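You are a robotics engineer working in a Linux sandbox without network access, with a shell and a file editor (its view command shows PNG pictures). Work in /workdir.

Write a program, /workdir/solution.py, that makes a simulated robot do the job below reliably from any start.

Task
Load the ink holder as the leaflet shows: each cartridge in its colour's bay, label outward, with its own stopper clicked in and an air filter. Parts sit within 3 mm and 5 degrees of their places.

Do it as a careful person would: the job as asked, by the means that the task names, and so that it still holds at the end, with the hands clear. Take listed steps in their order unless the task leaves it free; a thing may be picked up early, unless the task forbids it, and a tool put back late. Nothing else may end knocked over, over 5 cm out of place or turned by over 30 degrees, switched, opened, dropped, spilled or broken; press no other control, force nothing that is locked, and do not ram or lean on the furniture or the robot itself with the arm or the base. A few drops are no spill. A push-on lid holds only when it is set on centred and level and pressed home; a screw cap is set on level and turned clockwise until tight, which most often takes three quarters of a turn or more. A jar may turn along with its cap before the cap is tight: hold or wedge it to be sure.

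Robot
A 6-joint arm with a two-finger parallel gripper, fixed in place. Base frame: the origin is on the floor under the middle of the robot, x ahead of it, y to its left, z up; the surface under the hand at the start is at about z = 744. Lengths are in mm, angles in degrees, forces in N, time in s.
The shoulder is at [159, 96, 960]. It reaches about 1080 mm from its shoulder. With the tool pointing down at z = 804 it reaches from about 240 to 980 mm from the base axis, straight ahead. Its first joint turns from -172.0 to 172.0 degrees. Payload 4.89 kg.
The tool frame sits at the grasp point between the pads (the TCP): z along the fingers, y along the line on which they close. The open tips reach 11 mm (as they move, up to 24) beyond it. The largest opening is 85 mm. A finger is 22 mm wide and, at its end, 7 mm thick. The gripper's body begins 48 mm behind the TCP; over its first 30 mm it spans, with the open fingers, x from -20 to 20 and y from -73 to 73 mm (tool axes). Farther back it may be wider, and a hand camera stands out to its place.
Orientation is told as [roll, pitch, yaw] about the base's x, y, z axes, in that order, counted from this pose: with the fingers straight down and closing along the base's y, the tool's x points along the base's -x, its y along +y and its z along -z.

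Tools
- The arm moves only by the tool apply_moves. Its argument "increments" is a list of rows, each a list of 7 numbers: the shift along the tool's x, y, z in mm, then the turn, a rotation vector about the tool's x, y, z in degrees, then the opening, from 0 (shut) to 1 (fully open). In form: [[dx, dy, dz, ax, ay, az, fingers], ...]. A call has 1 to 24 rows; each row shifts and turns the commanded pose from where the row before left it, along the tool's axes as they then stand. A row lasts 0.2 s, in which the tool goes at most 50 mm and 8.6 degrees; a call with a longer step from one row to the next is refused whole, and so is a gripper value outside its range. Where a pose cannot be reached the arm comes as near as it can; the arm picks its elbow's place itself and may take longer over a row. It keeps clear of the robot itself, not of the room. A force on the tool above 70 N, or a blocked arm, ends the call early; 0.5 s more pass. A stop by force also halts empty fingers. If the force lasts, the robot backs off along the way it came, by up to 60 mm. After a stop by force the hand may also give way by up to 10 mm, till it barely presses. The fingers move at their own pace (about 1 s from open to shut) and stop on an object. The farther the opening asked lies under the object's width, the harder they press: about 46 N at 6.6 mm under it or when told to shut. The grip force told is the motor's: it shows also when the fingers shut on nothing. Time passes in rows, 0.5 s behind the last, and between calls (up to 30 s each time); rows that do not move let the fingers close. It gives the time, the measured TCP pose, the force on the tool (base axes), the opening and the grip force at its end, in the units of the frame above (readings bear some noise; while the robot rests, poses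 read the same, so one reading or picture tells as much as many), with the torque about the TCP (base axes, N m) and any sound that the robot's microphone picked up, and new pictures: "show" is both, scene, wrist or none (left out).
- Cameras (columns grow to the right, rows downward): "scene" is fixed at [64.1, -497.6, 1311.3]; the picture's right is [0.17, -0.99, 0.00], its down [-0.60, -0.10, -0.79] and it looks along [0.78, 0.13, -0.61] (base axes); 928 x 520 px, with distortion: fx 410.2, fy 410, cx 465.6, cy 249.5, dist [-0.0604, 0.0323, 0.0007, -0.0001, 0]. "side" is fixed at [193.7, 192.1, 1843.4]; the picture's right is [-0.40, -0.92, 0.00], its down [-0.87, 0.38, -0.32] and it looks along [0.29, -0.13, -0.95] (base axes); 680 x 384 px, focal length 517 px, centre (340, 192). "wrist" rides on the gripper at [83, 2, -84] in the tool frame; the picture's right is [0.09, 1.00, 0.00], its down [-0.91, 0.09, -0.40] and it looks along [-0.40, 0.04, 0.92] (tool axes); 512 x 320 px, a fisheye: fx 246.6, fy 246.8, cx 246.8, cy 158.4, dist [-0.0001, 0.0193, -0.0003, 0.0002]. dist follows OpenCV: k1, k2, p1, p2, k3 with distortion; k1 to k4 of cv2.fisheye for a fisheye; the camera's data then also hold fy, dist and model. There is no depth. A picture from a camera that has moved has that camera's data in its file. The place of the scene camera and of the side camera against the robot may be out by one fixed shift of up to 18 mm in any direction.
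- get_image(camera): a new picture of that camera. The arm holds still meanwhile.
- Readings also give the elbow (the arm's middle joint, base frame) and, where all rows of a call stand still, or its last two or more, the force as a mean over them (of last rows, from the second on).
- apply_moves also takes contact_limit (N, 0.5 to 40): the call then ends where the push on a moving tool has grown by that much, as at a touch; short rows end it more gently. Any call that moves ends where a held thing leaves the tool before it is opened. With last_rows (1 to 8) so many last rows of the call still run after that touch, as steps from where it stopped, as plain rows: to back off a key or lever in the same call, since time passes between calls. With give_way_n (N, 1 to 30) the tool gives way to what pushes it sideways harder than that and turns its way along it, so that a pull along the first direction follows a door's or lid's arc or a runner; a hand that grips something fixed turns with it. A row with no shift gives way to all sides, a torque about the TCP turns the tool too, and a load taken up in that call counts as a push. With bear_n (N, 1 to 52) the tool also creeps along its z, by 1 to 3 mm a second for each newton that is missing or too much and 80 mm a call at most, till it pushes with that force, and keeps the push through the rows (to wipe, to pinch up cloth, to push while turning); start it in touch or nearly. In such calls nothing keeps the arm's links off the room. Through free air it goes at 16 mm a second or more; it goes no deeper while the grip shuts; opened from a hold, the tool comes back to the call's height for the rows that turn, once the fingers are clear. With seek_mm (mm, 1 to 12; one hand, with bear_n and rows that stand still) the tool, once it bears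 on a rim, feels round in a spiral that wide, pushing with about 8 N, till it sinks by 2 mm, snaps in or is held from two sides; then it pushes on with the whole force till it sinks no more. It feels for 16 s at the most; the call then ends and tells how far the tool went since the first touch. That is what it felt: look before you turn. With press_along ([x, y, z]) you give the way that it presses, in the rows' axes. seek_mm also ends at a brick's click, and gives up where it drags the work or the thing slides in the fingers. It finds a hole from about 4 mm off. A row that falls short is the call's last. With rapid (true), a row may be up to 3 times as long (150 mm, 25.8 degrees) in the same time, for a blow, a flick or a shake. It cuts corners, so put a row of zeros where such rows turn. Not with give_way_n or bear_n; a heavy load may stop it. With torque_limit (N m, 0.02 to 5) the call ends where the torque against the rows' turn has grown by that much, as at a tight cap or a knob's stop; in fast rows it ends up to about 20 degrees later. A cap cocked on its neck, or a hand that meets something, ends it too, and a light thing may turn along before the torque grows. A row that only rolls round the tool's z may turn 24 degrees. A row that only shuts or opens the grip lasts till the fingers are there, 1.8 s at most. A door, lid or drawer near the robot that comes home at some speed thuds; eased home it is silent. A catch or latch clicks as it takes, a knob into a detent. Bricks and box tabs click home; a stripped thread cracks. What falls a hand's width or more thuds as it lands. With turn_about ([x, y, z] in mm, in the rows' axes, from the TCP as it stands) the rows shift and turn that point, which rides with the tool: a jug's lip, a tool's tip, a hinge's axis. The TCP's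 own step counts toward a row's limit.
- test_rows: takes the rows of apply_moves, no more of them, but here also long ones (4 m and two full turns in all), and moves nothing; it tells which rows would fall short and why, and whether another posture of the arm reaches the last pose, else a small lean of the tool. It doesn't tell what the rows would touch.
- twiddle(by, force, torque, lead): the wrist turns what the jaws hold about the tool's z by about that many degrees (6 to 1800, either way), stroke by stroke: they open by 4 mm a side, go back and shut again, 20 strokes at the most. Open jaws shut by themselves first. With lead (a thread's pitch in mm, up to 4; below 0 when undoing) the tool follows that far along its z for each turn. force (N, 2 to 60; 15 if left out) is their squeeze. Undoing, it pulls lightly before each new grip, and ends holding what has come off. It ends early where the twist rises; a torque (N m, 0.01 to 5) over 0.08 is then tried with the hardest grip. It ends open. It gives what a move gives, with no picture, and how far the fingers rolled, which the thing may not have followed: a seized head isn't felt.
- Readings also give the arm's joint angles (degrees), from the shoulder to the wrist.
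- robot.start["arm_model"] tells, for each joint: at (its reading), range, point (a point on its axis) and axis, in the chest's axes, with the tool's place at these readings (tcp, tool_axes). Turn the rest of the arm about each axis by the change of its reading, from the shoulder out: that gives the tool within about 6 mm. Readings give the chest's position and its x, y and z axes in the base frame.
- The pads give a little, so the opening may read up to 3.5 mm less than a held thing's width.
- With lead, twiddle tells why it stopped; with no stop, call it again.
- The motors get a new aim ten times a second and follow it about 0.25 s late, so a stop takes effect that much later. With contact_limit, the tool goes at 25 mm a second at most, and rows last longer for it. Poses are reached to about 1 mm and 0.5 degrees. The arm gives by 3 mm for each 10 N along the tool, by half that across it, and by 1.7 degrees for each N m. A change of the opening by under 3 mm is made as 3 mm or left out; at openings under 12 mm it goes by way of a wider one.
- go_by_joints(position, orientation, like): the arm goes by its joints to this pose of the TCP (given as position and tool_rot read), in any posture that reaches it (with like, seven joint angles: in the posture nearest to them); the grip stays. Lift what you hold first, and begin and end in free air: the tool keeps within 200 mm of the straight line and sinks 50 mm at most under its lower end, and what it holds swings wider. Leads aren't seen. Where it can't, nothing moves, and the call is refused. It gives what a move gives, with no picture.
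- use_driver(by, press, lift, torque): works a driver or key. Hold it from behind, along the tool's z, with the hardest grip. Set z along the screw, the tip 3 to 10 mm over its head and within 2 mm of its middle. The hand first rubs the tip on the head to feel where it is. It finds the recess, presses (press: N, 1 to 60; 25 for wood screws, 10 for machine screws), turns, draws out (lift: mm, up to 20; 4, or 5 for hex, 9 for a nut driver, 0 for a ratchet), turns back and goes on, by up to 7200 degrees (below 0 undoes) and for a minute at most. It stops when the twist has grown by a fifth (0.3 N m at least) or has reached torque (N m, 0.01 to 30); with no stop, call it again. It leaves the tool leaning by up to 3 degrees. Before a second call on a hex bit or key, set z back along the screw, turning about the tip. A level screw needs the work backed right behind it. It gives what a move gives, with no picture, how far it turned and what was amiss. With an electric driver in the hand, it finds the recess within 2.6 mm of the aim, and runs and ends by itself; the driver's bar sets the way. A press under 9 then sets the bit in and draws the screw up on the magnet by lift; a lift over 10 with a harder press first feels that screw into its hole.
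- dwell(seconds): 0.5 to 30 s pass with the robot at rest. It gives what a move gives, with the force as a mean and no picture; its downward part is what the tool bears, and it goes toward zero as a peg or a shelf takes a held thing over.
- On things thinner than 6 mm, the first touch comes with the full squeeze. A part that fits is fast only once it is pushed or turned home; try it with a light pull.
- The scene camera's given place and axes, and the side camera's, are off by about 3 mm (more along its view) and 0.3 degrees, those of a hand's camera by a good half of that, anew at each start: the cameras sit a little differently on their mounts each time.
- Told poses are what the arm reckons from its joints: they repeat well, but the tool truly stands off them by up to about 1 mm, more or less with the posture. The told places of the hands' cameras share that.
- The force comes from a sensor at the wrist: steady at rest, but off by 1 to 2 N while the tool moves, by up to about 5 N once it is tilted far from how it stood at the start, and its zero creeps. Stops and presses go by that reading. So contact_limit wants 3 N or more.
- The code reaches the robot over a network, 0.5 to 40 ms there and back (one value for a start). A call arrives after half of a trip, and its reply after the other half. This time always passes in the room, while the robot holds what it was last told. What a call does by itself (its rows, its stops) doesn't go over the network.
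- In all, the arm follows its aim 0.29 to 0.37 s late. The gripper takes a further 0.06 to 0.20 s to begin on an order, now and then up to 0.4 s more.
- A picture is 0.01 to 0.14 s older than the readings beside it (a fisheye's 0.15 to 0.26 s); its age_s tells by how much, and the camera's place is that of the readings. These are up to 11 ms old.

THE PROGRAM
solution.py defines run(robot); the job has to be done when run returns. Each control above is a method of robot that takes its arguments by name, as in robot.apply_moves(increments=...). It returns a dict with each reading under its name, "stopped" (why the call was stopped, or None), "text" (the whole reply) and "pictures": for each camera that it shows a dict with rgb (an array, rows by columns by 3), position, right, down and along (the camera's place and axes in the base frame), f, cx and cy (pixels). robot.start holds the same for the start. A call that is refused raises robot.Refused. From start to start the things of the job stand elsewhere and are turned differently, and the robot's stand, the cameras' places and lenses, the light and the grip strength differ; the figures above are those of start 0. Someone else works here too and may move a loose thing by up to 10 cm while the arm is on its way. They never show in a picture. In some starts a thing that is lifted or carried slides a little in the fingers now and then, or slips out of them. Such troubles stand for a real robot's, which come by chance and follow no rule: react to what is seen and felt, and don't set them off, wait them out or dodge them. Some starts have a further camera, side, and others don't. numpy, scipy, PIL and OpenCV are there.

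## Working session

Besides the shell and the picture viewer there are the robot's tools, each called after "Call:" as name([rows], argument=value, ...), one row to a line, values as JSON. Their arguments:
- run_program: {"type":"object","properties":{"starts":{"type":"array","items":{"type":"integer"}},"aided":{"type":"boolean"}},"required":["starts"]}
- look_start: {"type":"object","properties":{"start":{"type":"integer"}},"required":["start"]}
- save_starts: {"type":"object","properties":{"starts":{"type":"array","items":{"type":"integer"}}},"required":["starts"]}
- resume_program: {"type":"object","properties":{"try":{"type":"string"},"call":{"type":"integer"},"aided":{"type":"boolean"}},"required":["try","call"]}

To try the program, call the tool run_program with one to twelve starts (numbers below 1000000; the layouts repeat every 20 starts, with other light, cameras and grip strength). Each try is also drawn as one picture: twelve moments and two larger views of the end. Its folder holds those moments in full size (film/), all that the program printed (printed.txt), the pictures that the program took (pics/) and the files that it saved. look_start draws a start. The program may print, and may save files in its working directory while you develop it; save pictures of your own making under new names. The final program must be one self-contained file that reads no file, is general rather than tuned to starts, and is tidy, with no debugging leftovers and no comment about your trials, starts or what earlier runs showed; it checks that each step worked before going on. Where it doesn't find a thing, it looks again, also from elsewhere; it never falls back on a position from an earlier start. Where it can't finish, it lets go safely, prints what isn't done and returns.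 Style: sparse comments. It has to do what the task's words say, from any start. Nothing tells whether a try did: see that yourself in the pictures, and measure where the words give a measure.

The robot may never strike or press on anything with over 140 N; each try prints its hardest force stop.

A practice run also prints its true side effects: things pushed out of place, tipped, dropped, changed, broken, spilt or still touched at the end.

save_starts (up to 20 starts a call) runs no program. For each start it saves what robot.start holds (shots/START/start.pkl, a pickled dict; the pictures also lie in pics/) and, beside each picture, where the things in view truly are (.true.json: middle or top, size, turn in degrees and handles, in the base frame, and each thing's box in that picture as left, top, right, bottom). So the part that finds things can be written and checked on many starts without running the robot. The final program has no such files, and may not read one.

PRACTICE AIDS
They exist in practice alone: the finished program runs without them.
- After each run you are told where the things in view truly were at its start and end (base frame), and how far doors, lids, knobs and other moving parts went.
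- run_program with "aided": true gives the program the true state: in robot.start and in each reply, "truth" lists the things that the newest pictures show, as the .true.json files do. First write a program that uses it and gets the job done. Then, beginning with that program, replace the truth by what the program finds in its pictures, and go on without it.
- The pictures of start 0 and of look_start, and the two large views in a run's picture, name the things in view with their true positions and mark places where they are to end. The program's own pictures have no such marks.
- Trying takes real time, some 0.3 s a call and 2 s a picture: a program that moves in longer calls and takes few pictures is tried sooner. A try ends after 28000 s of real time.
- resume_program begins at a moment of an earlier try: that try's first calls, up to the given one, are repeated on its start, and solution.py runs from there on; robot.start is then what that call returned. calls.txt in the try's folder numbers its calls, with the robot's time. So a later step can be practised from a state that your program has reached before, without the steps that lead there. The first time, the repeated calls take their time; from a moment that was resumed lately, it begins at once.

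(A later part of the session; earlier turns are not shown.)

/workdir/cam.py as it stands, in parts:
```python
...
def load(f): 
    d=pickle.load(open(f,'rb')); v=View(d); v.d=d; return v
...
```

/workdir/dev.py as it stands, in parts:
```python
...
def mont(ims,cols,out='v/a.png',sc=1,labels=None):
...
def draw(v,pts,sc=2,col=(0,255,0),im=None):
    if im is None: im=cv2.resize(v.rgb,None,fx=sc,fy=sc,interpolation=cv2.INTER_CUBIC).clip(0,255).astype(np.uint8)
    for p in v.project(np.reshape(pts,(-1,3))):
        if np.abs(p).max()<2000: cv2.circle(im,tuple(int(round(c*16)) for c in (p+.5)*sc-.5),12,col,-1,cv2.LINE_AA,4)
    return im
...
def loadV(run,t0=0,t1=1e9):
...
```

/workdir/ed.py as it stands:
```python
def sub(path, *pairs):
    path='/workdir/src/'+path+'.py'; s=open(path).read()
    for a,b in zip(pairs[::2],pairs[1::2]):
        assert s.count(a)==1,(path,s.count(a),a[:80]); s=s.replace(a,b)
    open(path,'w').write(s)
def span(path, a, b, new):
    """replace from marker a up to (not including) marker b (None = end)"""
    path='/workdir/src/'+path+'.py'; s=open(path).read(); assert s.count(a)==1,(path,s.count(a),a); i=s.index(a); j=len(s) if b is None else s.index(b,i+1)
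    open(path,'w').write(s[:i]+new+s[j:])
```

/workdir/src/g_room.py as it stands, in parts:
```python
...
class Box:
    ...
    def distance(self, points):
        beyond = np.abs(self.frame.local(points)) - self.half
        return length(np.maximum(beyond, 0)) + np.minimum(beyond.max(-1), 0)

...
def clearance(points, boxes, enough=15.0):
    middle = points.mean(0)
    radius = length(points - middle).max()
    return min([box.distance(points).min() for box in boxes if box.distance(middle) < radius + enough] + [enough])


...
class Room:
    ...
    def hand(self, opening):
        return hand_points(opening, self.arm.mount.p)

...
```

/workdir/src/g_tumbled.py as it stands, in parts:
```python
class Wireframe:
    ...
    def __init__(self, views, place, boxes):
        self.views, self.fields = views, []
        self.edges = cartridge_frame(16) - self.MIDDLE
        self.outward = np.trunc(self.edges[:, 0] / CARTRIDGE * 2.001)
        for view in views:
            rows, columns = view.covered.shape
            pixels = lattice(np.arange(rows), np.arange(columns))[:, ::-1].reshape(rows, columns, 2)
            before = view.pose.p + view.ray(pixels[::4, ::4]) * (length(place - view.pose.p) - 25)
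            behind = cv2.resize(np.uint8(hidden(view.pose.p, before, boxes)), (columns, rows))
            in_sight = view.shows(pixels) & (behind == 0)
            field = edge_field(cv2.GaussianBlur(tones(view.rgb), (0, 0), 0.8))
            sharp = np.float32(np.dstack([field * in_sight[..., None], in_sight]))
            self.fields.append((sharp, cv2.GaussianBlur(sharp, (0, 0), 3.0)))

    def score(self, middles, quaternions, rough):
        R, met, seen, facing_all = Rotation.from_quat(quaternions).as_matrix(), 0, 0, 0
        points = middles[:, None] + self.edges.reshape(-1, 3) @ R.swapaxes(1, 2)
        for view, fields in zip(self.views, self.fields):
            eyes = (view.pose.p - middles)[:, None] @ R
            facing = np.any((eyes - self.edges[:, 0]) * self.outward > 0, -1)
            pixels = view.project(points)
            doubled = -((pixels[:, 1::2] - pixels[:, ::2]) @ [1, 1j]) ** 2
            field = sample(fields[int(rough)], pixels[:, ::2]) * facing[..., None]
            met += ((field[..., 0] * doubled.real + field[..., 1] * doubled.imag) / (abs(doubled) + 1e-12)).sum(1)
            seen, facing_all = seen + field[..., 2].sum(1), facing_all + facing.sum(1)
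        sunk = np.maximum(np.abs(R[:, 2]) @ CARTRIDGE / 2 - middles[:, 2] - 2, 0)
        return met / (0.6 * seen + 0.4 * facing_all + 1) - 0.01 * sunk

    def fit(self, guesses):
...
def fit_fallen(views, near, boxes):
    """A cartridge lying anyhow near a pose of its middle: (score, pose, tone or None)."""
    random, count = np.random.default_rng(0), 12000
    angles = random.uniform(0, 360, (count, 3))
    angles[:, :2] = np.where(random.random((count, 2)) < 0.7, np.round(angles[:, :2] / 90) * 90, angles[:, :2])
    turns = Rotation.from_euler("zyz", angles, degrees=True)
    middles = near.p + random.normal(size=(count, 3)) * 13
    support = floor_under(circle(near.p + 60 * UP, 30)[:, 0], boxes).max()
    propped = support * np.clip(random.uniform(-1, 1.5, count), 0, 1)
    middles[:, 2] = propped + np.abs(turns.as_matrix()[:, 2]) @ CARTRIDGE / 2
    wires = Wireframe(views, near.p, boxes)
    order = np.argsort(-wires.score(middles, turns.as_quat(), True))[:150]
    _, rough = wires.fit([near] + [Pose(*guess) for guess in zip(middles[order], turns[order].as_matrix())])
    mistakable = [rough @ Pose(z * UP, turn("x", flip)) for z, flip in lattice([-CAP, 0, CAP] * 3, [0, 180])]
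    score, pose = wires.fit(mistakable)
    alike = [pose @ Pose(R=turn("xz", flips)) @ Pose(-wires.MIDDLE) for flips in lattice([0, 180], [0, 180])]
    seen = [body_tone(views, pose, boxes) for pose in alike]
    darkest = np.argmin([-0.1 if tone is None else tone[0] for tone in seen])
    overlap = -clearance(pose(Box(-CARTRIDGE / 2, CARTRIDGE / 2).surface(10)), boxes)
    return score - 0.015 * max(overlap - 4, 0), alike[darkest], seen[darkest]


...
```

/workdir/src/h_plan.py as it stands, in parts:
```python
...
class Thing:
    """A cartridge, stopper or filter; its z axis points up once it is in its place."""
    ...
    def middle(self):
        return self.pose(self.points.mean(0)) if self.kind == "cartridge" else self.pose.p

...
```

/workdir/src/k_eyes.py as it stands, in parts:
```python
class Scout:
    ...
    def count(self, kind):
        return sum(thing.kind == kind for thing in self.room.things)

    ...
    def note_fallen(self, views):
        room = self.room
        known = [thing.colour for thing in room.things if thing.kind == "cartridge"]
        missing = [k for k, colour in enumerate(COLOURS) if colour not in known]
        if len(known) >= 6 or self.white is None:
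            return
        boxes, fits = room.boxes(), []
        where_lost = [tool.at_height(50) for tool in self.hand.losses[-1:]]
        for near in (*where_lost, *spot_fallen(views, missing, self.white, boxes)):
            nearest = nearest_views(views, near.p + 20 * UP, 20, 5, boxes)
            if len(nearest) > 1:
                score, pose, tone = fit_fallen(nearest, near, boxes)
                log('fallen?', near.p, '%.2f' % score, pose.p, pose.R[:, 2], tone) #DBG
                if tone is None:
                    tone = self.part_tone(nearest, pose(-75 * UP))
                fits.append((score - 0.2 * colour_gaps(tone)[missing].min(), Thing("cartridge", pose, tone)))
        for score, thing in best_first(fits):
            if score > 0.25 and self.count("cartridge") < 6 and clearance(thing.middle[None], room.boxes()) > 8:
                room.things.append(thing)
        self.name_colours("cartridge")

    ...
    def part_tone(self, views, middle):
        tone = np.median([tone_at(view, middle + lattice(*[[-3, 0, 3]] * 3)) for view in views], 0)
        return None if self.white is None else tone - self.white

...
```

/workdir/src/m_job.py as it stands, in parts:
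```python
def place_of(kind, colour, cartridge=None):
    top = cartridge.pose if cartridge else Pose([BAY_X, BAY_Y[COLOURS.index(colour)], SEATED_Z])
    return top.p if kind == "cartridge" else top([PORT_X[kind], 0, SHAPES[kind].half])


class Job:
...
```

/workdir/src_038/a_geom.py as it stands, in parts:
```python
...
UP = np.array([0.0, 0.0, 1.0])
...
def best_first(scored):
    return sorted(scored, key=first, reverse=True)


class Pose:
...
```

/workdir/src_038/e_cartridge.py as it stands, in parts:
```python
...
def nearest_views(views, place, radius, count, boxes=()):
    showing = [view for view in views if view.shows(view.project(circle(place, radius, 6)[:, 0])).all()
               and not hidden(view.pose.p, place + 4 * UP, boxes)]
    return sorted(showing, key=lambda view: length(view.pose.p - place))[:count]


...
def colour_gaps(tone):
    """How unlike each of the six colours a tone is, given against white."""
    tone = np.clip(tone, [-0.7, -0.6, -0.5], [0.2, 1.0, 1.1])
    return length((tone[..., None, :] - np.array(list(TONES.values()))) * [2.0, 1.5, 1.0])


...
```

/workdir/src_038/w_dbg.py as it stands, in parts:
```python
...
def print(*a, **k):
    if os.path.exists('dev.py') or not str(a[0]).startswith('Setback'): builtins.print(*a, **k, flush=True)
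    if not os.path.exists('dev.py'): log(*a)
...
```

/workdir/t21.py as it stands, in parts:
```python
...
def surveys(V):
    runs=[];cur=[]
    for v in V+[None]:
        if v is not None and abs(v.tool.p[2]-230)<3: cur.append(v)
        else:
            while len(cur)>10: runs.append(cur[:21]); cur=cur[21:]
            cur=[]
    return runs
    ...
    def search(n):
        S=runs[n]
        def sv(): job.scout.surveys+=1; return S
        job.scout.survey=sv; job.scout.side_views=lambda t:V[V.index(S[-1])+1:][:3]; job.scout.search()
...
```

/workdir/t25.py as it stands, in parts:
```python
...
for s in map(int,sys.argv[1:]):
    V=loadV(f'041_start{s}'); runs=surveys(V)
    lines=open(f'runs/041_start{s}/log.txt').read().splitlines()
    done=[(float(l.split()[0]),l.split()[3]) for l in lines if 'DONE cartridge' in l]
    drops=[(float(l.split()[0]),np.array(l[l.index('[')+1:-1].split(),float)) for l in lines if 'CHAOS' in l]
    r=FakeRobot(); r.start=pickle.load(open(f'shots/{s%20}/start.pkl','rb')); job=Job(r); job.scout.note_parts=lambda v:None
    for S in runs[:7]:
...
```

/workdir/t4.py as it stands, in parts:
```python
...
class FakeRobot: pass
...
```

```bash
cd /workdir && cat src/a_geom.py src/g_room.py
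```

```text
"""Loads the ink holder as the leaflet shows: cartridges, then air filters, then stoppers."""
import contextlib
import functools
import itertools
import re

import cv2
import numpy as np
from scipy import ndimage
from scipy.optimize import linear_sum_assignment
from scipy.spatial.transform import Rotation

UP = np.array([0.0, 0.0, 1.0])
DOWNWARD = np.diag([-1.0, 1.0, -1.0])

# In the leaflet's order, which is also that of the bays from left to right; see tones() for the figures.
TONES = {"black": (-0.62, 0.0, -0.03), "cyan": (-0.3, -0.6, -0.33), "magenta": (-0.3, 1.0, -0.5),
         "yellow": (-0.3, 0.14, 1.1), "orange": (-0.33, 0.68, 0.8), "grey": (-0.21, 0.0, -0.05)}
COLOURS = list(TONES)
STEPS = ("cartridge", "filter", "stopper")

# Holder frame: origin on the table under its middle, x to its back, y to the left.
HOLDER = np.array([91.0, 290.0, 45.7])
BAY = np.array([57.3, 29.2])
BAY_X = 6.0
BAY_Y = 47.0 * (2.5 - np.arange(6))
BAY_FLOOR = 12.0
TAB = np.array([19.0, 28.4])
TAB_X = -36.2
BENCH = (-262, -620), (300, 590)

# Cartridge frame: origin in the middle of its top, label towards -x.
CARTRIDGE = np.array([56.0, 28.0, 95.0])
CAP = 14.0
SEATED_Z = BAY_FLOOR + CARTRIDGE[2]
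PORT_X = {"stopper": -14.5, "filter": 14.5}
PORT_RADIUS = {"stopper": 4.35, "filter": 3.6}


class Setback(Exception):
    """A step did not work out."""


def turn(axis, degrees):
    return Rotation.from_euler(axis, degrees, degrees=True).as_matrix()


def from_rotvec(degrees):
    return cv2.Rodrigues(np.radians(np.asarray(degrees, float)))[0]


def to_rotvec(matrix):
    return Rotation.from_matrix(matrix).as_rotvec(degrees=True)


def unit(v):
    v = np.asarray(v, float)
    return v / (np.linalg.norm(v, axis=-1, keepdims=True) + 1e-12)


def length(v):
    return np.linalg.norm(v, axis=-1)


def heading(v):
    return float(np.degrees(np.arctan2(v[1], v[0])))


def wrap(degrees):
    return (degrees + 180.0) % 360.0 - 180.0


def angle_between(a, b):
    return float(np.degrees(np.arccos(np.clip(unit(a) @ unit(b), -1, 1))))


def lattice(*axes):
    return np.stack(np.meshgrid(*axes, indexing="ij"), -1).reshape(-1, len(axes)).astype(float)


def first(items):
    return items[0]


def best_first(scored):
    return sorted(scored, key=first, reverse=True)


class Pose:
    def __init__(self, p=(0, 0, 0), R=np.eye(3)):
        self.p, self.R = np.array(p, float), np.array(R, float)

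    def __call__(self, points):
        return np.asarray(points, float) @ self.R.T + self.p

    def __matmul__(self, other):
        return Pose(self(other.p), self.R @ other.R)

    def local(self, points):
        return (np.asarray(points, float) - self.p) @ self.R

    def inverse(self):
        return Pose(-self.p @ self.R, self.R.T)

    def shifted(self, by):
        return Pose(self.p + by, self.R)

    def at_height(self, z):
        return Pose([self.p[0], self.p[1], z], self.R)

    def is_near(self, other, distance, degrees):
        return length(self.p - other.p) <= distance and length(to_rotvec(self.R @ other.R.T)) <= degrees


class View:
    """A picture of the hand's fisheye camera, with the camera's pose."""

    def __init__(self, picture, tool, mount, opening):
        self.rgb = picture["rgb"].astype(np.float32)
        self.tool, self.opening = tool, opening
        self.pose = tool @ mount
        self.focal = np.array([picture["f"], picture["fy"]])
        self.centre = np.array([picture["cx"], picture["cy"]]) - 0.5
        self.dist = picture["dist"]
        self.covered = np.zeros(self.rgb.shape[:2], np.uint8)
        for low, high in finger_boxes(opening):
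            self.cover(tool(lattice(*np.linspace(low, high, 3).T)))

    def stretch(self, angle):
        k, square = self.dist, angle * angle
        return 1 + square * (k[0] + square * (k[1] + square * (k[2] + square * k[3])))

    def project(self, points):
        q = self.pose.local(points)
        across = np.hypot(q[..., 0], q[..., 1]) + 1e-9
        angle = np.arctan2(across, q[..., 2])
        return q[..., :2] * (angle * self.stretch(angle) / across)[..., None] * self.focal + self.centre

    def ray(self, pixels):
        m = (np.asarray(pixels, float) - self.centre) / self.focal
        angle = bent = length(m) + 1e-9
        for _ in range(6):
            angle = bent / self.stretch(angle)
        q = np.concatenate([m * (np.sin(angle) / bent)[..., None], np.cos(angle)[..., None]], -1)
        return q @ self.pose.R.T

    def on_plane(self, pixels, z):
        ray = self.ray(pixels)
        return self.pose.p + ray * ((z - self.pose.p[2]) / np.minimum(ray[..., 2], -0.02))[..., None]

    def inside(self, pixels, margin=3):
        size = np.array(self.rgb.shape[1::-1])
        framed = np.all((pixels > margin) & (pixels < size - 1 - margin), -1)
        return framed & (length((pixels - self.centre) / self.focal) < 1.0)

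    def cover(self, points):
        hull = cv2.convexHull(np.round(self.project(points)).astype(np.int32))
        cv2.fillConvexPoly(self.covered, hull, 1)
        cv2.polylines(self.covered, [hull], True, 1, 4)

    def shows(self, pixels):
        return self.inside(pixels) & (sample(self.covered, pixels) == 0)


def sample(image, pixels):
    flat = np.asarray(pixels, np.float32).reshape(-1, 2)
    count = len(flat)
    flat = np.pad(flat, ((0, -count % 512), (0, 0))).reshape(-1, 512, 2)
    out = cv2.remap(image, flat, None, cv2.INTER_LINEAR, borderMode=cv2.BORDER_REPLICATE)
    return out.reshape(-1, *image.shape[2:])[:count].reshape(np.shape(pixels)[:-1] + image.shape[2:])


def spot_outline(views, edges, z, low, high, yaws, boxes=()):
    """The place, with its middle between two corners, where a level outline best meets the pictures' edges."""
    size = int(length(edges[:, 0]).max() / 2) + 2
    xs, ys = (np.arange(low[k] - 2 * size, high[k] + 2 * size, 2.0) for k in (0, 1))
    layers, known = [], []
    for view in views:
        image, shown = plan_view(view, tones(view.rgb), Pose(z * UP), xs, ys)
        layers.append(np.minimum(length(np.concatenate(np.gradient(image, axis=(0, 1)), -1)), 0.06))
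        known.append(shown & overlooked(view, xs, ys, z, boxes))
    strength = np.float32(consensus(layers, known, 0.4))
    matches = []
    for yaw in yaws:
        pattern = np.zeros((2 * size + 1,) * 2, np.float32)
        i, j = (np.round(edges[:, 0] @ turn("z", yaw).T / 2).astype(int) + size).T[:2]
        pattern[i, j] = 1
        pattern = cv2.GaussianBlur(pattern, (0, 0), 1) - cv2.GaussianBlur(pattern, (0, 0), 4) / 2
        score = cv2.matchTemplate(strength, pattern, cv2.TM_CCORR)
        i, j = np.unravel_index(score.argmax(), score.shape)
        matches.append((score[i, j], Pose([xs[i + size], ys[j + size], z], turn("z", yaw))))
    return max(matches, key=first)[1]


BOARD = np.array([194.0, 144.0, 21.5])
WALL_Y = 590.0


class Box:
    def __init__(self, low, high, frame=Pose()):
        self.frame = frame @ Pose(np.add(low, high) / 2)
        self.half = np.abs(np.subtract(high, low)) / 2
        self.top = self.frame.p[2] + np.abs(self.frame.R[2]) @ self.half

    def distance(self, points):
        beyond = np.abs(self.frame.local(points)) - self.half
        return length(np.maximum(beyond, 0)) + np.minimum(beyond.max(-1), 0)

    def entry(self, starts, ends):
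        """The share of each line that lies before the box; 1 where it misses."""
        start = self.frame.local(starts)
        way = self.frame.local(ends) - start + 1e-9
        middle, half = -start / way, self.half / np.abs(way)
        enters, leaves = np.maximum((middle - half).max(-1), 0), np.minimum((middle + half).min(-1), 1)
        return np.where(enters < leaves, enters, 1.0)

    def surface(self, spacing):
        points = lattice(*(np.linspace(-h, h, int(2 * h / spacing) + 2) for h in self.half))
        return self.frame(points[np.any(np.abs(points) > self.half - 1e-6, 1)])


def fixtures():
    """The holder, the printer, the ink tubes where they rise to it and the wall at the bench's end."""
    x, y, z = HOLDER / [2, 2, 1]
    sides = np.r_[y, (BAY_Y[:, None] + [BAY[1] / 2, -BAY[1] / 2]).ravel(), -y].reshape(-1, 2)
    return [Box([-x, a, 0], [x, b, z]) for a, b in sides] + [
        Box([-x, -y, 0], [BAY_X - BAY[0] / 2, y, z]), Box([BAY_X + BAY[0] / 2, -y, 0], [x, y, z]),
        Box([-x, -y, 0], [x, y, BAY_FLOOR]), Box([-7, -y - 24, 0], [19, y + 24, 5]),
        Box([194, -425, 0], [450, -45, 147]), Box([180, -352, 0], [194, -119, 30]),
        Box([0, -12, -4], [50, 12, 0], Pose([146, -109, 5.5], turn("y", -11.5))),
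        Box([-900, WALL_Y - 10, 0], [900, 900, 900])]


def find_furnishings(views):
    """Boxes round the wooden board and the leaning leaflet."""
    edges = outline(rectangle([0, 0, 0], BOARD), 4)
    board = spot_outline(views, edges, BOARD[2], (-150, -450), (120, -180), np.arange(-90, 90, 2))
    near = sorted(views, key=lambda view: length(view.pose.p - board.p))[:5]
    board, share = fit_edges(near, board, edges, 0, (4, 2, 2), LEVEL)
    foot = outline([[0, -200, 0], [0, 200, 0]], 4, closed=False)
    leaflet = spot_outline(views, foot, 4, (100, 120), (300, 350), np.arange(-25, 25))
    log('board', board.p, heading(board.R[:, 0]), share, 'leaflet', leaflet.p) #DBG
    found = [Box([0, -220, 0], [20, 220, 310], leaflet @ Pose(R=turn("y", 27)))]
    if share > 0.4:
        found.append(Box(-BOARD / [2, 2, 1], BOARD * [0.5, 0.5, 0], board))
    return found


def hand_points(opening, camera):
    parts = [Box(low, high).surface(4 if k % 6 < 2 else 10) for k, (low, high) in enumerate(finger_boxes(opening))]
    parts += [Box(low, high).surface(14) for low, high in (
        ([-20, -45, -100], [20, 45, -48]), ([-36, -36, -290], [36, 36, -90]),
        ([-55, -20, -118], [-32, 20, -78]), (camera + [-22, -20, -35], camera + [28, 20, 8]))]
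    return np.concatenate(parts)


def clearance(points, boxes, enough=15.0):
    middle = points.mean(0)
    radius = length(points - middle).max()
    return min([box.distance(points).min() for box in boxes if box.distance(middle) < radius + enough] + [enough])


def floor_under(points, boxes):
    return points[..., 2] * (1 - np.min([box.entry(points, points * [1, 1, 0]) for box in boxes], 0))


class Room:
    """Knows what stands where, and finds poses and ways for the arm that keep clear of it."""
    XS, YS = np.arange(-600, 500, 5.0), np.arange(-900, 900, 5.0)
    BALL = unit([v for v in lattice(*[[-1, 0, 1]] * 3) if v.any()])

    def __init__(self, arm):
        self.arm, self.fixed, self.things = arm, fixtures(), []

    def boxes(self, without=None):
        return self.fixed + [box for thing in self.things if thing is not without for box in thing.boxes()]

    @functools.lru_cache(maxsize=None)
    def hand(self, opening):
        return hand_points(opening, self.arm.mount.p)

    def links(self, tool):
        """Points round the wrist and the forearm's end, or None where the arm cannot take the pose."""
        joints = self.arm.kinematics.solve(tool)
        if joints is None:
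            return None
        _, _, elbow, forearm, wrist, _ = self.arm.kinematics.forward(joints)[1]
        middles = np.array([0.3 * elbow + 0.7 * forearm, forearm, wrist, tool([0, 0, -242])])
        return (middles[:, None] + 60 * self.BALL).reshape(-1, 3)

    def reaches(self, tool, boxes):
        """Whether the arm can take this pose and rise from it."""
        if any(tool.is_near(pose.at_height(tool.p[2]), 12, 8) for pose in self.arm.unreached):
            return False
        links, risen = self.links(tool), tool.shifted(np.clip(145 - tool.p[2], 30, 105) * UP)
        return (links is not None and links[:, 2].min() > 30 and clearance(links, boxes) > 5
                and self.arm.kinematics.solve(risen) is not None)

    def within_reach(self, tool):
        inward = unit((self.arm.kinematics.points[0] - tool.p) * [1, 1, 0])
        nearer = (tool.shifted(by * inward) for by in range(0, 400, 10))
        return next((pose for pose in nearer if self.arm.kinematics.solve(pose) is not None), None)

    def ceiling(self, boxes):
        """For each place, the height from which on it is safe to pass."""
        heights = np.full((len(self.XS), len(self.YS)), 32.0)
        for box in (box for box in boxes if box.top < 500):
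            reach = np.abs(box.frame.R) @ box.half
            i, j = (np.flatnonzero(abs(axis - box.frame.p[k]) <= reach[k]) for k, axis in enumerate((self.XS, self.YS)))
            tops = floor_under(lattice(self.XS[i], self.YS[j], [500]), [box]).reshape(len(i), len(j))
            heights[np.ix_(i, j)] = np.maximum(heights[np.ix_(i, j)], tops)
        return np.where(self.YS < WALL_Y - 5, ndimage.maximum_filter(heights, 7) + 12, 500)

    def shortfall(self, points, ceiling):
        i, j = (np.clip((points[..., k] - axis[0]) / 5 + 0.5, 0, len(axis) - 1).astype(int)
                for k, axis in enumerate((self.XS, self.YS)))
        return (ceiling[i, j] - points[..., 2]).max(-1)

    def ways(self, start, end, body, ceiling, low):
        """Lists of poses that keep a body of tool points over the ceiling, each with a cost; the straight one first."""
        turns = np.array([pose.R for pose in [start, *self.arm.between(start, end, 15, by_joints=True)]])
        bodies = body[np.unique(np.round(body / [8, 8, 2]), axis=0, return_index=True)[1]] @ turns.swapaxes(1, 2)
        detours = np.r_[np.zeros((1, 2)), circle(0, 90, 8)[:, 0, :2]]
        for out, back in itertools.product(detours, detours):
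            corners = np.array([start.p[:2], start.p[:2] + out, end.p[:2] + back, end.p[:2]])
            run = np.r_[0, np.cumsum(length(np.diff(corners, axis=0)) + 1e-6)]
            shares = np.linspace(0, 1, max(len(turns), int(run[-1] / 15) + 2))
            places = np.stack([*(np.interp(shares * run[-1], run, column) for column in corners.T), 0 * shares], 1)
            stage = np.round(shares * (len(turns) - 1)).astype(int)
            lowest = 0 if low else np.interp(shares, [0, 1], [start.p[2], end.p[2]])
            places[:, 2] = heights = np.maximum(self.shortfall(bodies[stage] + places[:, None], ceiling), lowest)
            cost = heights.max() + run[-1] * (0.15 + 0.01 * low * (heights.mean() - heights.min()))
            yield cost, [Pose(*pose) for pose in zip(places, turns[stage])]

    def hoisted(self, poses):
        """The poses, each raised till the arm can take it, or None where that does not help."""
        raised = []
        for pose in poses:
            higher = (pose.at_height(z) for z in np.arange(pose.p[2], min(pose.p[2] + 200, 450), 12))
            raised.append(next((one for one in higher if self.arm.kinematics.solve(one) is not None), None))
            if raised[-1] is None:
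                return None
        return raised

    def route(self, start, end, body, boxes, low):
        """Poses that take a body of tool points from over the start to over the end, if need be round tall things."""
        ceiling = self.ceiling(boxes)
        poses = None if low else self.hoisted(next(self.ways(start, end, body, ceiling, low))[1])
        if poses is None:
            ways = [way for _, way in sorted(self.ways(start, end, body, ceiling, low), key=first)]
            poses = next(filter(None, map(self.hoisted, ways)), ways[0])
            if poses is ways[0]: log('NO WAY', start.p, end.p) #DBG
        heights = np.array([pose.p[2] for pose in poses])
        for k, pose in enumerate(poses):
            links = self.links(pose) if pose.R[2, 2] > -0.9 else None
            heights[k] += 0 if links is None else np.clip(self.shortfall(links, ceiling), 0, 150)
        heights[0], heights[-1] = max(heights[0], start.p[2]), max(heights[-1], end.p[2])
        apart = np.abs(np.arange(len(poses))[:, None] - np.arange(len(poses)))
        heights = (heights - 18 * np.maximum(apart - 1, 0)).max(1)
        return [pose.at_height(z) for pose, z in zip(poses, heights)]

    def vantage(self, place, without, earlier):
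        """A pose from which the camera sees a place from near by, and otherwise than in the earlier views."""
        near = [box for box in self.boxes(without) if box.distance(place) < 150]
        ring = np.array([point for point in circle(place, 8, 8)[:, 0] if clearance(point[None], near) > 0] + [place])
        options = []
        for side, slant, farther in lattice(np.arange(-150, 181, 30), [30, 18, 6], [0, 40, 90, 150]):
            way = turn("yz", [-slant, side]) @ UP
            eye = place + way * (165 + farther)
            alike = sum(max(0, 42 - angle_between(way, view.pose.p - place)) ** 2 / 8 for view in earlier)
            options.append((farther - slant + 0.1 * abs(side) + alike + 300 * hidden(eye, ring, near).mean(), eye))
        return self.viewpoint(place, [eye for _, eye in sorted(options, key=first)])

    def viewpoint(self, place, eyes):
        """A pose with the camera turned to a place, at the first of these points where the hand has room."""
        boxes = self.boxes()
        for eye, (yaw, lean) in itertools.product(eyes, lattice([0, 45, -45, 90, -90, 135, -135], [0, -20, 20])):
            R = tool_axes(yaw, lean)
            tool = Pose(eye - R @ self.arm.mount.p, R)
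            x, y, _ = unit((tool @ self.arm.mount).local(place))
            if abs(x) < 0.52 and -0.33 < y < 0.08:
                hand = tool(self.hand(FULL_OPENING))
                if hand[:, 2].min() > 44 and clearance(hand, boxes) > 12 and self.reaches(tool, boxes):
                    return tool
        return None
```

```bash
cd /workdir && python - <<'E'
from ed import *
sub('g_tumbled',
"""        self.views, self.fields = views, []
""","""        self.views, self.fields = views, []
        self.neighbours = [box for box in boxes if box.top > 60 and box.distance(place) < 70]
""",
"""        return met / (0.6 * seen + 0.4 * facing_all + 1) - 0.01 * sunk
""","""        inside = sum(np.maximum(8 - box.distance(middles), 0) for box in self.neighbours)
        return met / (0.6 * seen + 0.4 * facing_all + 1) - 0.01 * sunk - 0.02 * inside
""")
E
cat dev.py | head -30; nproc; (for s in 562 577 560 561; do ls -d runs/041_start$s; done) 2>&1; ls -d runs/041_*
```

```text
import glob,pickle,time,sys
for f in sorted(glob.glob('/workdir/src/[a-w]_*.py')): exec(compile(open(f).read(),f,'exec'))
def loadD(path):
    out=[]
    for d in pickle.load(open(path,'rb')):
        v=View(d['pic'],Pose(*d['tool']),Pose(*d['mount']),d['w']); v.tag=d['tag']; v.truth=d['truth']; v.mount=Pose(*d['mount']); out.append(v)
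    return out
def mont(ims,cols,out='v/a.png',sc=1,labels=None):
    ims=[np.ascontiguousarray(np.clip(i,0,255).astype(np.uint8)) for i in ims]
    ims=[i if i.ndim==3 else np.dstack([i]*3) for i in ims]
    if sc!=1: ims=[cv2.resize(i,None,fx=sc,fy=sc,interpolation=cv2.INTER_CUBIC if sc>1 else cv2.INTER_AREA) for i in ims]
    for k,i in enumerate(ims): cv2.putText(i,str(labels[k] if labels else k),(3,12),0,.45,(0,255,0),1)
    H=max(i.shape[0] for i in ims);W=max(i.shape[1] for i in ims)
    ims=[np.pad(i,((0,H-i.shape[0]),(0,W-i.shape[1]),(0,0))) for i in ims]
    while len(ims)%cols: ims.append(ims[0]*0)
    cv2.imwrite(out,np.vstack([np.hstack(ims[i:i+cols]) for i in range(0,len(ims),cols)])[:,:,::-1])
np.set_printoptions(precision=2,suppress=True,linewidth=200)
def loadS(s):
    c=pickle.load(open('/workdir/data/cal.pkl','rb'))[s]; H=Pose(*c[:2]); M=Pose(*c[2:]); V=[]
    for d in pickle.load(open(f'/workdir/data/D{s}.pkl','rb')):
        v=View(d['pic'],H.inverse()@Pose(*d['tool']),M,d['w']); v.tag=d['tag']; v.truth=d['truth']; V.append(v)
    T=[dict(t,centre=H.local(t['centre']),yaw=t['yaw']-heading(H.R[:,0])) for t in V[0].truth]
    return V,T,H
def draw(v,pts,sc=2,col=(0,255,0),im=None):
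    if im is None: im=cv2.resize(v.rgb,None,fx=sc,fy=sc,interpolation=cv2.INTER_CUBIC).clip(0,255).astype(np.uint8)
    for p in v.project(np.reshape(pts,(-1,3))):
        if np.abs(p).max()<2000: cv2.circle(im,tuple(int(round(c*16)) for c in (p+.5)*sc-.5),12,col,-1,cv2.LINE_AA,4)
    return im
def boxpts(lo,hi,sp=8):
    o=[]
2
runs/041_start562
runs/041_start577
ls: cannot access 'runs/041_start560': No such file or directory
runs/041_start561
runs/041_start561
runs/041_start562
runs/041_start563
runs/041_start564
runs/041_start568
runs/041_start569
runs/041_start572
runs/041_start573
runs/041_start577
runs/041_start578
```

```bash
cd /workdir && (timeout 560 python t26.py 562 561 > o1.txt 2>&1 &) ; timeout 560 python t26.py 577 563 564 > o2.txt 2>&1; sleep 5; cat o1.txt o2.txt | cut -c1-420
```

```text
562 39 black [-91. 292.  47.] 0 -> black err 0 0 [] 2s
   found []
   near []
562 348 black [ 44. 221.  27.] 90 -> black err 2 91 ['0.51'] 45s
562 348 grey [ 47. 319.  14.] 90 -> grey err 0 90 ['0.52'] 45s
   found [('grey', array([ 47., 318.,  14.]), 90), ('black', array([ 44., 221.,  26.]), 91)]
   near [(array([-46., 211.,  50.]), '0.21', array([-45., 175.,  67.]), None)]
562 507 black [-61. 205.  28.] 90 -> magenta err 51 0 [] 44s
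562 507 grey [ 47. 319.  14.] 90 -> grey err 1 89 ['0.56'] 44s
   found [('grey', array([ 48., 319.,  13.]), 89), (None, array([-247.,  443.,   32.]), 95)]
   near [(array([-78., 256.,  14.]), '0.45', array([-76., 159.,  31.]), None)]
562 621 black [-61. 205.  28.] 90 -> magenta err 51 0 [] 50s
562 621 grey [ 47. 319.  14.] 90 -> grey err 1 90 ['0.57'] 50s
   found [('grey', array([ 48., 319.,  13.]), 90), (None, array([-254.,  435.,   30.]), 93)]
   near [(array([-74., 260.,  14.]), '0.13', array([-120.,  343.,   26.]), None), (array([-62., 204.,  28.]), '0.45', array([-45., 249.,  28.]), None)]
561 36 black [-134.  -41.   47.] 0 -> black err 1 0 [] 2s
   found []
561 421 black [-133.  -41.   47.] 0 -> black err 1 0 [] 1s
   found []
561 578 black [  6. 118.  59.] 0 -> black err 1 0 [] 2s
   found []
561 784 black [  6. 118.  59.] 0 -> black err 1 0 [] 20s
561 784 magenta [153.  35.  17.] 93 -> magenta err 2 92 ['0.56'] 20s
   found [('magenta', array([154.,  36.,  16.]), 92)]
577 38 black [ 45. 336.  47.] 0 -> black err 1 0 [] 2s
   found []
   found [('black', array([-13., 207.,  47.]), 180)]
   found [('black', array([-14., 207.,  47.]), 180)]
   found [('black', array([-13., 207.,  47.]), 179)]
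563 37 black [-90. 262.  49.] 0 -> black err 1 0 [] 2s
   found []
563 405 black [-90. 262.  49.] 0 -> black err 1 0 [] 1s
   found []
563 595 black [-51. 286.  15.] 90 -> black err 2 90 ['0.57'] 34s
   found [('black', array([-52., 286.,  13.]), 90)]
563 785 black [-65. 232.  29.] 90 -> black err 1 89 ['0.52'] 34s
   found [('black', array([-65., 232.,  28.]), 89)]
564 36 black [ -1. 192.  47.] 0 -> black err 1 0 [] 2s
   found []
564 408 black [-64. 223.  28.] 90 -> black err 0 90 ['0.51'] 31s
   found [('black', array([-64., 223.,  28.]), 90)]
564 593 black [ 1. 75. 60.] 90 -> black err 1 87 ['0.44'] 28s
   found [('black', array([ 2., 75., 59.]), 87)]
564 825 black [  6. 117.  59.] 0 -> black err 1 0 [] 18s
564 825 cyan [-78. 200.  28.] 90 -> cyan err 1 90 ['0.60'] 18s
   found [('cyan', array([-77., 200.,  28.]), 90)]
```

```bash
cd /workdir && cat > t27.py <<'E'
from t21 import *
import dev,re
LOG=[]; dev.log=lambda *a,**k:LOG.append(a)
s=562
V=loadV(f'041_start{s}'); runs=surveys(V)
lines=open(f'runs/041_start{s}/log.txt').read().splitlines()
done=[(float(l.split()[0]),l.split()[3]) for l in lines if 'DONE cartridge' in l]
drops=[(float(l.split()[0]),np.array(l[l.index('[')+1:-1].split(),float)) for l in lines if 'CHAOS' in l]
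r=FakeRobot(); r.start=pickle.load(open(f'shots/{s%20}/start.pkl','rb')); job=Job(r); job.scout.note_parts=lambda v:None
for S in [runs[0],runs[int(sys.argv[1])]]:
    def sv(): job.scout.surveys+=1; return S
    job.room.things=[]
    for t,c in done:
        if t<S[0].clock: th=Thing('cartridge',Pose(place_of('cartridge',c))); th.colour=c; th.done=True; job.room.things.append(th)
    job.hand.losses=[Pose(p) for t,p in drops if t<S[0].clock]
    job.scout.survey=sv; job.scout.side_views=lambda t:V[V.index(S[-1])+1:][:3]; LOG.clear(); job.scout.search()
print([(t.colour,t.middle.round(),round(t.tilt),t.tone) for t in job.room.things])
boxes=[b for t in job.room.things if t.tilt<3 for b in t.boxes()]+job.room.fixed
ims=[]
for l in sorted([l for l in LOG if l[0]=='fallen?'],key=lambda l:-float(l[2]))[:8]:
    mid=l[3]-47.5*l[4]; nv=nearest_views(S,l[1]+20*UP,20,5,boxes)
    tone=l[5] if l[5] is not None else job.scout.part_tone(nv,l[3]-75*l[4])
    print(l[1].round(),l[2],mid.round(),l[5] is None,tone,colour_gaps(tone),len(nv))
for p in ([-61,205,28],[-250,440,30]):
    for v in nearest_views(S,np.array(p)+20*UP,20,5,boxes)[:4]: ims.append(draw(v,np.array([p],float),1))
mont(ims,3,f'v/f{sys.argv[1]}.png')
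E
(python t27.py 2 > o1.txt 2>&1 &); python t27.py 3 > o2.txt 2>&1; sleep 4; cat o1.txt o2.txt; grep -n "def body_tone" -A28 src/*.py | cut -d- -f3- ; grep -n "def colour_gaps" -A8 src/*.py | cut -d- -f3-
```

```text
[('magenta', array([-102.,  229.,   47.]), 0, array([-0.4,  1.8, -1.4], dtype=float32)), ('yellow', array([-144.,  425.,   47.]), 0, array([-0.5,  0.2,  2.8], dtype=float32)), ('orange', array([106., 261.,  48.]), 0, array([-0.4,  0.8,  0.9], dtype=float32)), ('cyan', array([ 16., 385.,  48.]), 0, array([-0.3, -1.1, -0.4], dtype=float32)), ('grey', array([ 48., 319.,  13.]), 89, array([-0.2, -0. , -0.1], dtype=float32)), (None, array([-247.,  443.,   32.]), 95, array([-0.1,  0.2,  0.2], dtype=float32))]
[ 42. 308.  28.] 0.56 [ 48. 319.  13.] False [-0.2 -0.  -0.1] [0.8 0.9 1.6 1.2 1.4 0. ] 5
[ 38. 308.  14.] 0.55 [ 48. 319.  14.] False [-0.2 -0.  -0.1] [0.8 0.9 1.6 1.2 1.4 0. ] 5
[ 48. 318.  14.] 0.54 [ 48. 319.  14.] False [-0.2 -0.  -0.1] [0.8 0.9 1.6 1.2 1.4 0. ] 5
[ 14. 336.  14.] 0.53 [ 48. 319.  13.] False [-0.2 -0.  -0.1] [0.8 0.9 1.6 1.2 1.4 0. ] 5
[-262.  480.   28.] 0.50 [-247.  443.   32.] True [-0.1  0.2  0.2] [1.1 1.4 1.4 1.  1.1 0.5] 2
[-78. 256.  14.] 0.45 [-60. 204.  29.] True [ 0. -0. -0.] [1.3 1.1 1.7 1.3 1.5 0.5] 4
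[ 186. -156.   28.] 0.37 [ 170. -157.  111.] True [-0.1  0.1 -0. ] [1.1 1.1 1.6 1.2 1.3 0.3] 5
[190. 328.  48.] 0.33 [170. 310.  37.] True [-0.1  0.   0. ] [1.1 1.1 1.6 1.2 1.4 0.3] 5
[('yellow', array([-144.,  425.,   48.]), 0, array([-0.5,  0.2,  2.7], dtype=float32)), ('magenta', array([-103.,  228.,   48.]), 0, array([-0.4,  1.9, -1.4], dtype=float32)), ('orange', array([106., 261.,  48.]), 0, array([-0.5,  0.8,  1.4], dtype=float32)), ('cyan', array([ 16., 386.,  48.]), 0, array([-0.4, -1.4, -0.4], dtype=float32)), ('grey', array([ 48., 319.,  13.]), 90, array([-0.2, -0. , -0.1], dtype=float32)), (None, array([-254.,  435.,   30.]), 93, array([-0.1,  0.2,  0.2], dtype=float32))]
[ 48. 318.  14.] 0.57 [ 47. 319.  13.] False [-0.2 -0.  -0.1] [0.8 0.9 1.6 1.2 1.4 0. ] 5
[ 30. 308.  28.] 0.57 [ 48. 319.  13.] False [-0.2 -0.  -0.1] [0.8 0.9 1.6 1.2 1.4 0. ] 5
[ 42. 312.  14.] 0.56 [ 47. 318.  14.] False [-0.2 -0.  -0.1] [0.8 0.9 1.6 1.2 1.4 0. ] 5
[ 22. 340.  14.] 0.54 [ 47. 319.  14.] False [-0.2 -0.  -0.1] [0.8 0.9 1.6 1.2 1.4 0. ] 5
[-238.  456.   48.] 0.51 [-254.  435.   30.] True [-0.1  0.2  0.2] [1.1 1.4 1.4 1.  1.  0.5] 3
[-62. 204.  28.] 0.45 [-61. 204.  28.] True [-0.7  0.1 -0. ] [0.2 1.3 1.7 1.4 1.4 1. ] 5
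[150. 132.  48.] 0.33 [126. 135.  35.] True [-0.1  0.2  0.1] [1.  1.3 1.4 1.  1.  0.4] 5
[  6. 124.  14.] 0.32 [ 7. 99. 29.] True [-1.2  0.1 -0.1] [0.2 1.3 1.7 1.4 1.5 1. ] 5
src/e_cartridge.py:121:def body_tone(views, pose, boxes):
    """A cartridge's colour against its white cap. Its sides are glossy, so only those seen squarely count."""
    seen = []
    for view, (x, y) in itertools.product(views, [(1, 0), (0, 1), (0, -1)]):
        out = np.array([x, y, 0]) * (CARTRIDGE / 2 + 0.1)
        row = out + np.outer(np.linspace(-0.3, 0.3, 5), np.array([y, x, 0]) * CARTRIDGE)
        cap, body = pose(row - 7 * UP), pose(np.concatenate([row - z * UP for z in (24, 34, 44)]))
        both, facing = np.r_[cap, body], unit(pose.local(view.pose.p) - out) @ unit(out)
        if facing > 0.5 and view.shows(view.project(both)).all() and not hidden(view.pose.p, both, boxes).any():
            seen.append((facing, tone_at(view, body) - tone_at(view, cap)))
    best = best_first(seen)[:3]
    return np.median([tone for _, tone in best], 0) if best else None


def cartridge_frame(spacing):
    """A cartridge's edges and the seam under its cap."""
    rings = [outline(rectangle(-z * UP, CARTRIDGE), spacing, trim=4) for z in (0, CAP, CARTRIDGE[2])]
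    posts = [outline([corner, corner - CARTRIDGE * UP], spacing, False, 4) for corner in rectangle(0, CARTRIDGE)]
    return np.concatenate(rings + posts)


def cartridge_edges(eye):
    """The edges that face an eye given in the cartridge's frame, and which of their sides is brighter."""
    edges = cartridge_frame(4)
    outward = np.trunc((edges[:, 0] / CARTRIDGE + UP / 2) * 2.001)
    edges = edges[np.any((eye - edges[:, 0]) * outward > 0, -1)]
    ports = port_edges()[:None if eye[2] > 0 else 0]
    return np.r_[ports, edges], np.r_[-np.ones(len(ports)), np.zeros(len(edges))]
src/e_cartridge.py:115:def colour_gaps(tone):
    """How unlike each of the six colours a tone is, given against white."""
    tone = np.clip(tone, [-0.7, -0.6, -0.5], [0.2, 1.0, 1.1])
    return length((tone[..., None, :] - np.array(list(TONES.values()))) * [2.0, 1.5, 1.0])


def body_tone(views, pose, boxes):
    """A cartridge's colour against its white cap. Its sides are glossy, so only those seen squarely count."""
    seen = []
```

View /workdir/v/f2.png

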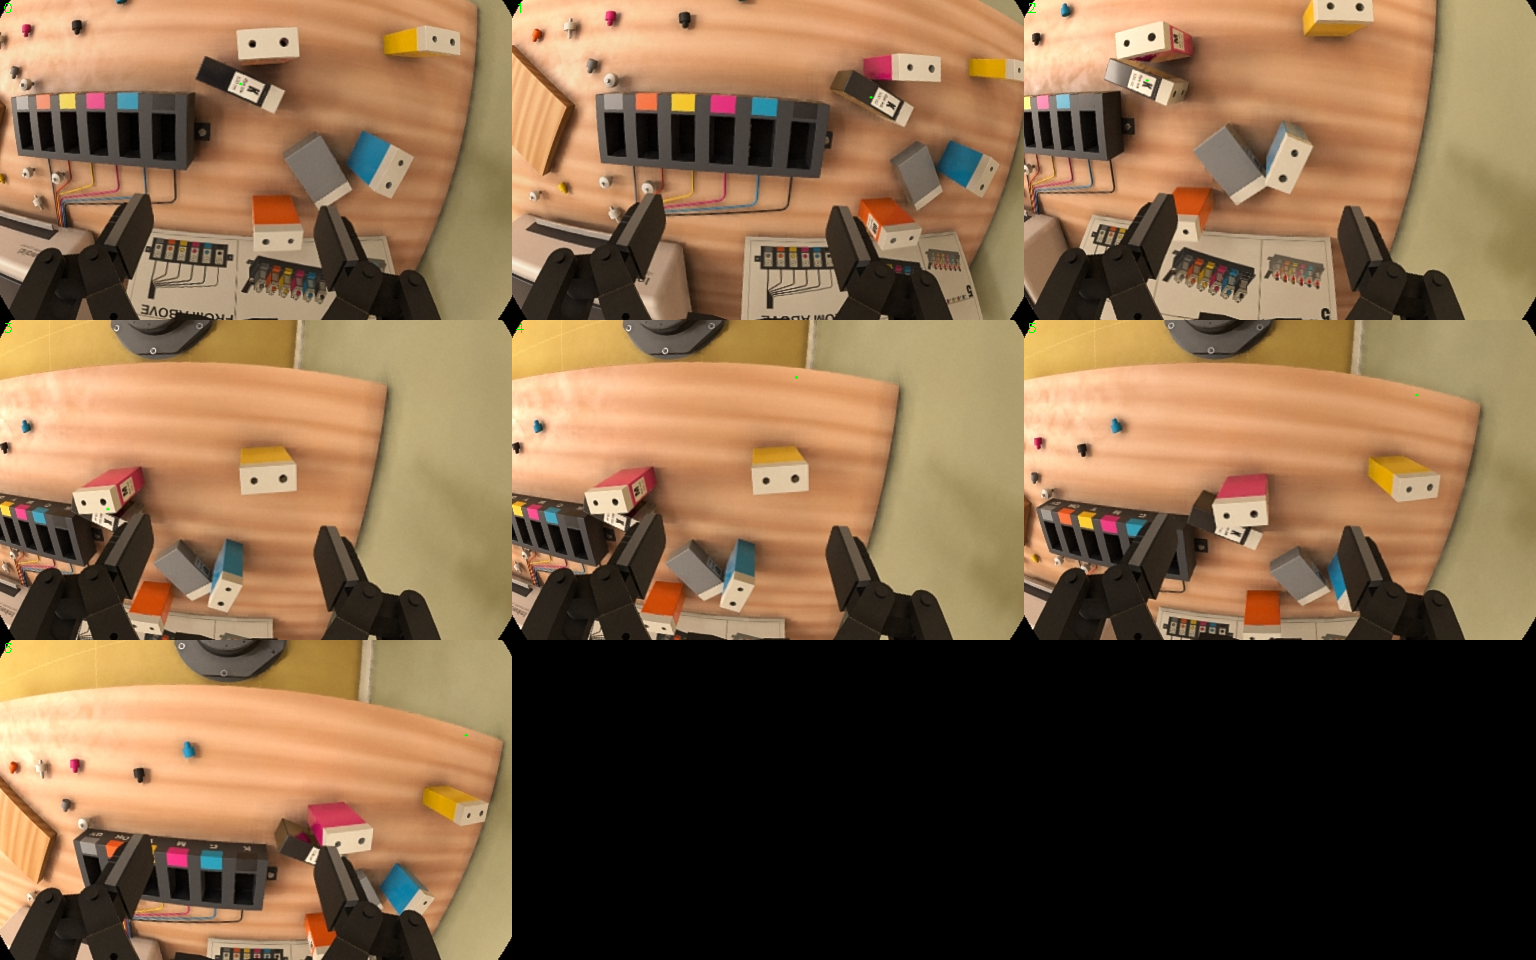

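```bash
cd /workdir && python - <<'E'
from ed import *
sub('k_eyes',
"""                if tone is None:
                    tone = self.part_tone(nearest, pose(-75 * UP))
                fits.append((score - 0.2 * colour_gaps(tone)[missing].min(), Thing("cartridge", pose, tone)))
        for score, thing in best_first(fits):
            if score > 0.25 and self.count("cartridge") < 6 and clearance(thing.middle[None], room.boxes()) > 8:
                room.things.append(thing)
""","""                thing = Thing("cartridge", pose, self.part_tone(nearest, pose(-75 * UP)) if tone is None else tone)
                fits += [(score - 0.2 * colour_gaps(thing.tone)[colour], thing, colour) for colour in missing]
        for score, thing, colour in best_first(fits):
            wanted = colour in missing and self.count("cartridge") < 6
            if wanted and score > 0.25 and clearance(thing.middle[None], room.boxes()) > 8:
                room.things.append(thing)
                missing.remove(colour)
""")
sub('g_tumbled',
"""    darkest = np.argmin([-0.1 if tone is None else tone[0] for tone in seen])
""","""    shades = np.array([-0.1 if tone is None else tone[0] for tone in seen]).reshape(2, 2)
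    darkest = np.argmin(shades + 0.01 * shades[:, ::-1])
""")
E
(timeout 570 python t26.py 562 561 568 569 > o1.txt 2>&1 &) ; timeout 570 python t26.py 577 563 564 573 578 > o2.txt 2>&1; sleep 5; cat o1.txt o2.txt | grep -v near | grep -v "found \[\]" | grep -v " 0 -> black err . 0" | cut -c1-220
```

```text
562 348 black [ 44. 221.  27.] 90 -> black err 2 91 ['0.51'] 43s
562 348 grey [ 47. 319.  14.] 90 -> grey err 0 90 ['0.52'] 43s
   found [('grey', array([ 47., 318.,  14.]), 90), ('black', array([ 44., 221.,  26.]), 91)]
562 507 black [-61. 205.  28.] 90 -> magenta err 51 0 [] 45s
562 507 grey [ 47. 319.  14.] 90 -> grey err 1 89 ['0.56'] 45s
   found [('grey', array([ 48., 319.,  13.]), 89), (None, array([-247.,  443.,   32.]), 95)]
562 621 black [-61. 205.  28.] 90 -> magenta err 51 0 [] 47s
562 621 grey [ 47. 319.  14.] 90 -> grey err 1 90 ['0.57'] 47s
   found [('grey', array([ 48., 319.,  13.]), 90), (None, array([-254.,  435.,   30.]), 93)]
561 784 magenta [153.  35.  17.] 93 -> magenta err 2 92 ['0.56'] 19s
   found [('magenta', array([154.,  36.,  16.]), 92)]
568 476 cyan [133. -14.  18.] 90 -> cyan err 1 89 ['0.61'] 19s
   found [('cyan', array([133., -15.,  18.]), 89)]
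568 688 cyan [-144.  407.   14.] 90 -> cyan err 2 89 ['0.65'] 18s
   found [('cyan', array([-143.,  405.,   13.]), 89)]
569 1038 cyan [-100.  181.   28.] 90 -> cyan err 1 90 ['0.56'] 19s
   found [('cyan', array([-100.,  181.,   28.]), 90)]
   found [('black', array([-13., 207.,  47.]), 180)]
   found [('black', array([-14., 207.,  47.]), 180)]
   found [('black', array([-13., 207.,  47.]), 179)]
563 595 black [-51. 286.  15.] 90 -> black err 2 90 ['0.57'] 32s
   found [('black', array([-52., 286.,  13.]), 90)]
563 785 black [-65. 232.  29.] 90 -> black err 1 89 ['0.52'] 32s
   found [('black', array([-65., 232.,  28.]), 89)]
564 408 black [-64. 223.  28.] 90 -> black err 0 90 ['0.51'] 31s
   found [('black', array([-64., 223.,  28.]), 90)]
564 593 black [ 1. 75. 60.] 90 -> black err 1 87 ['0.44'] 31s
   found [('black', array([ 2., 75., 59.]), 87)]
564 825 cyan [-78. 200.  28.] 90 -> cyan err 1 90 ['0.60'] 18s
   found [('cyan', array([-77., 200.,  28.]), 90)]
573 576 black [-35. 222.  14.] 90 -> black err 1 90 ['0.49'] 30s
   found [('black', array([-34., 222.,  13.]), 90)]
573 738 black [-215.  286.   28.] 90 -> black err 1 89 ['0.49'] 27s
   found [('black', array([-215.,  286.,   28.]), 89)]
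573 850 black [-215.  286.   28.] 90 -> black err 1 89 ['0.50'] 29s
   found [('black', array([-215.,  287.,   27.]), 89)]
578 354 black [164. 115.  17.] 92 -> black err 1 93 ['0.49'] 29s
   found [('black', array([164., 116.,  16.]), 93)]
578 605 black [-72. 222.  14.] 90 -> black err 1 89 ['0.49'] 27s
   found [('black', array([-72., 222.,  13.]), 89)]
578 844 black [-156.  271.   14.] 90 -> black err 1 90 ['0.55'] 31s
578 844 yellow [-152.  366.   14.] 90 -> yellow err 0 88 ['0.56'] 31s
   found [('yellow', array([-151.,  365.,   14.]), 88), ('black', array([-155.,  271.,   13.]), 90)]
```

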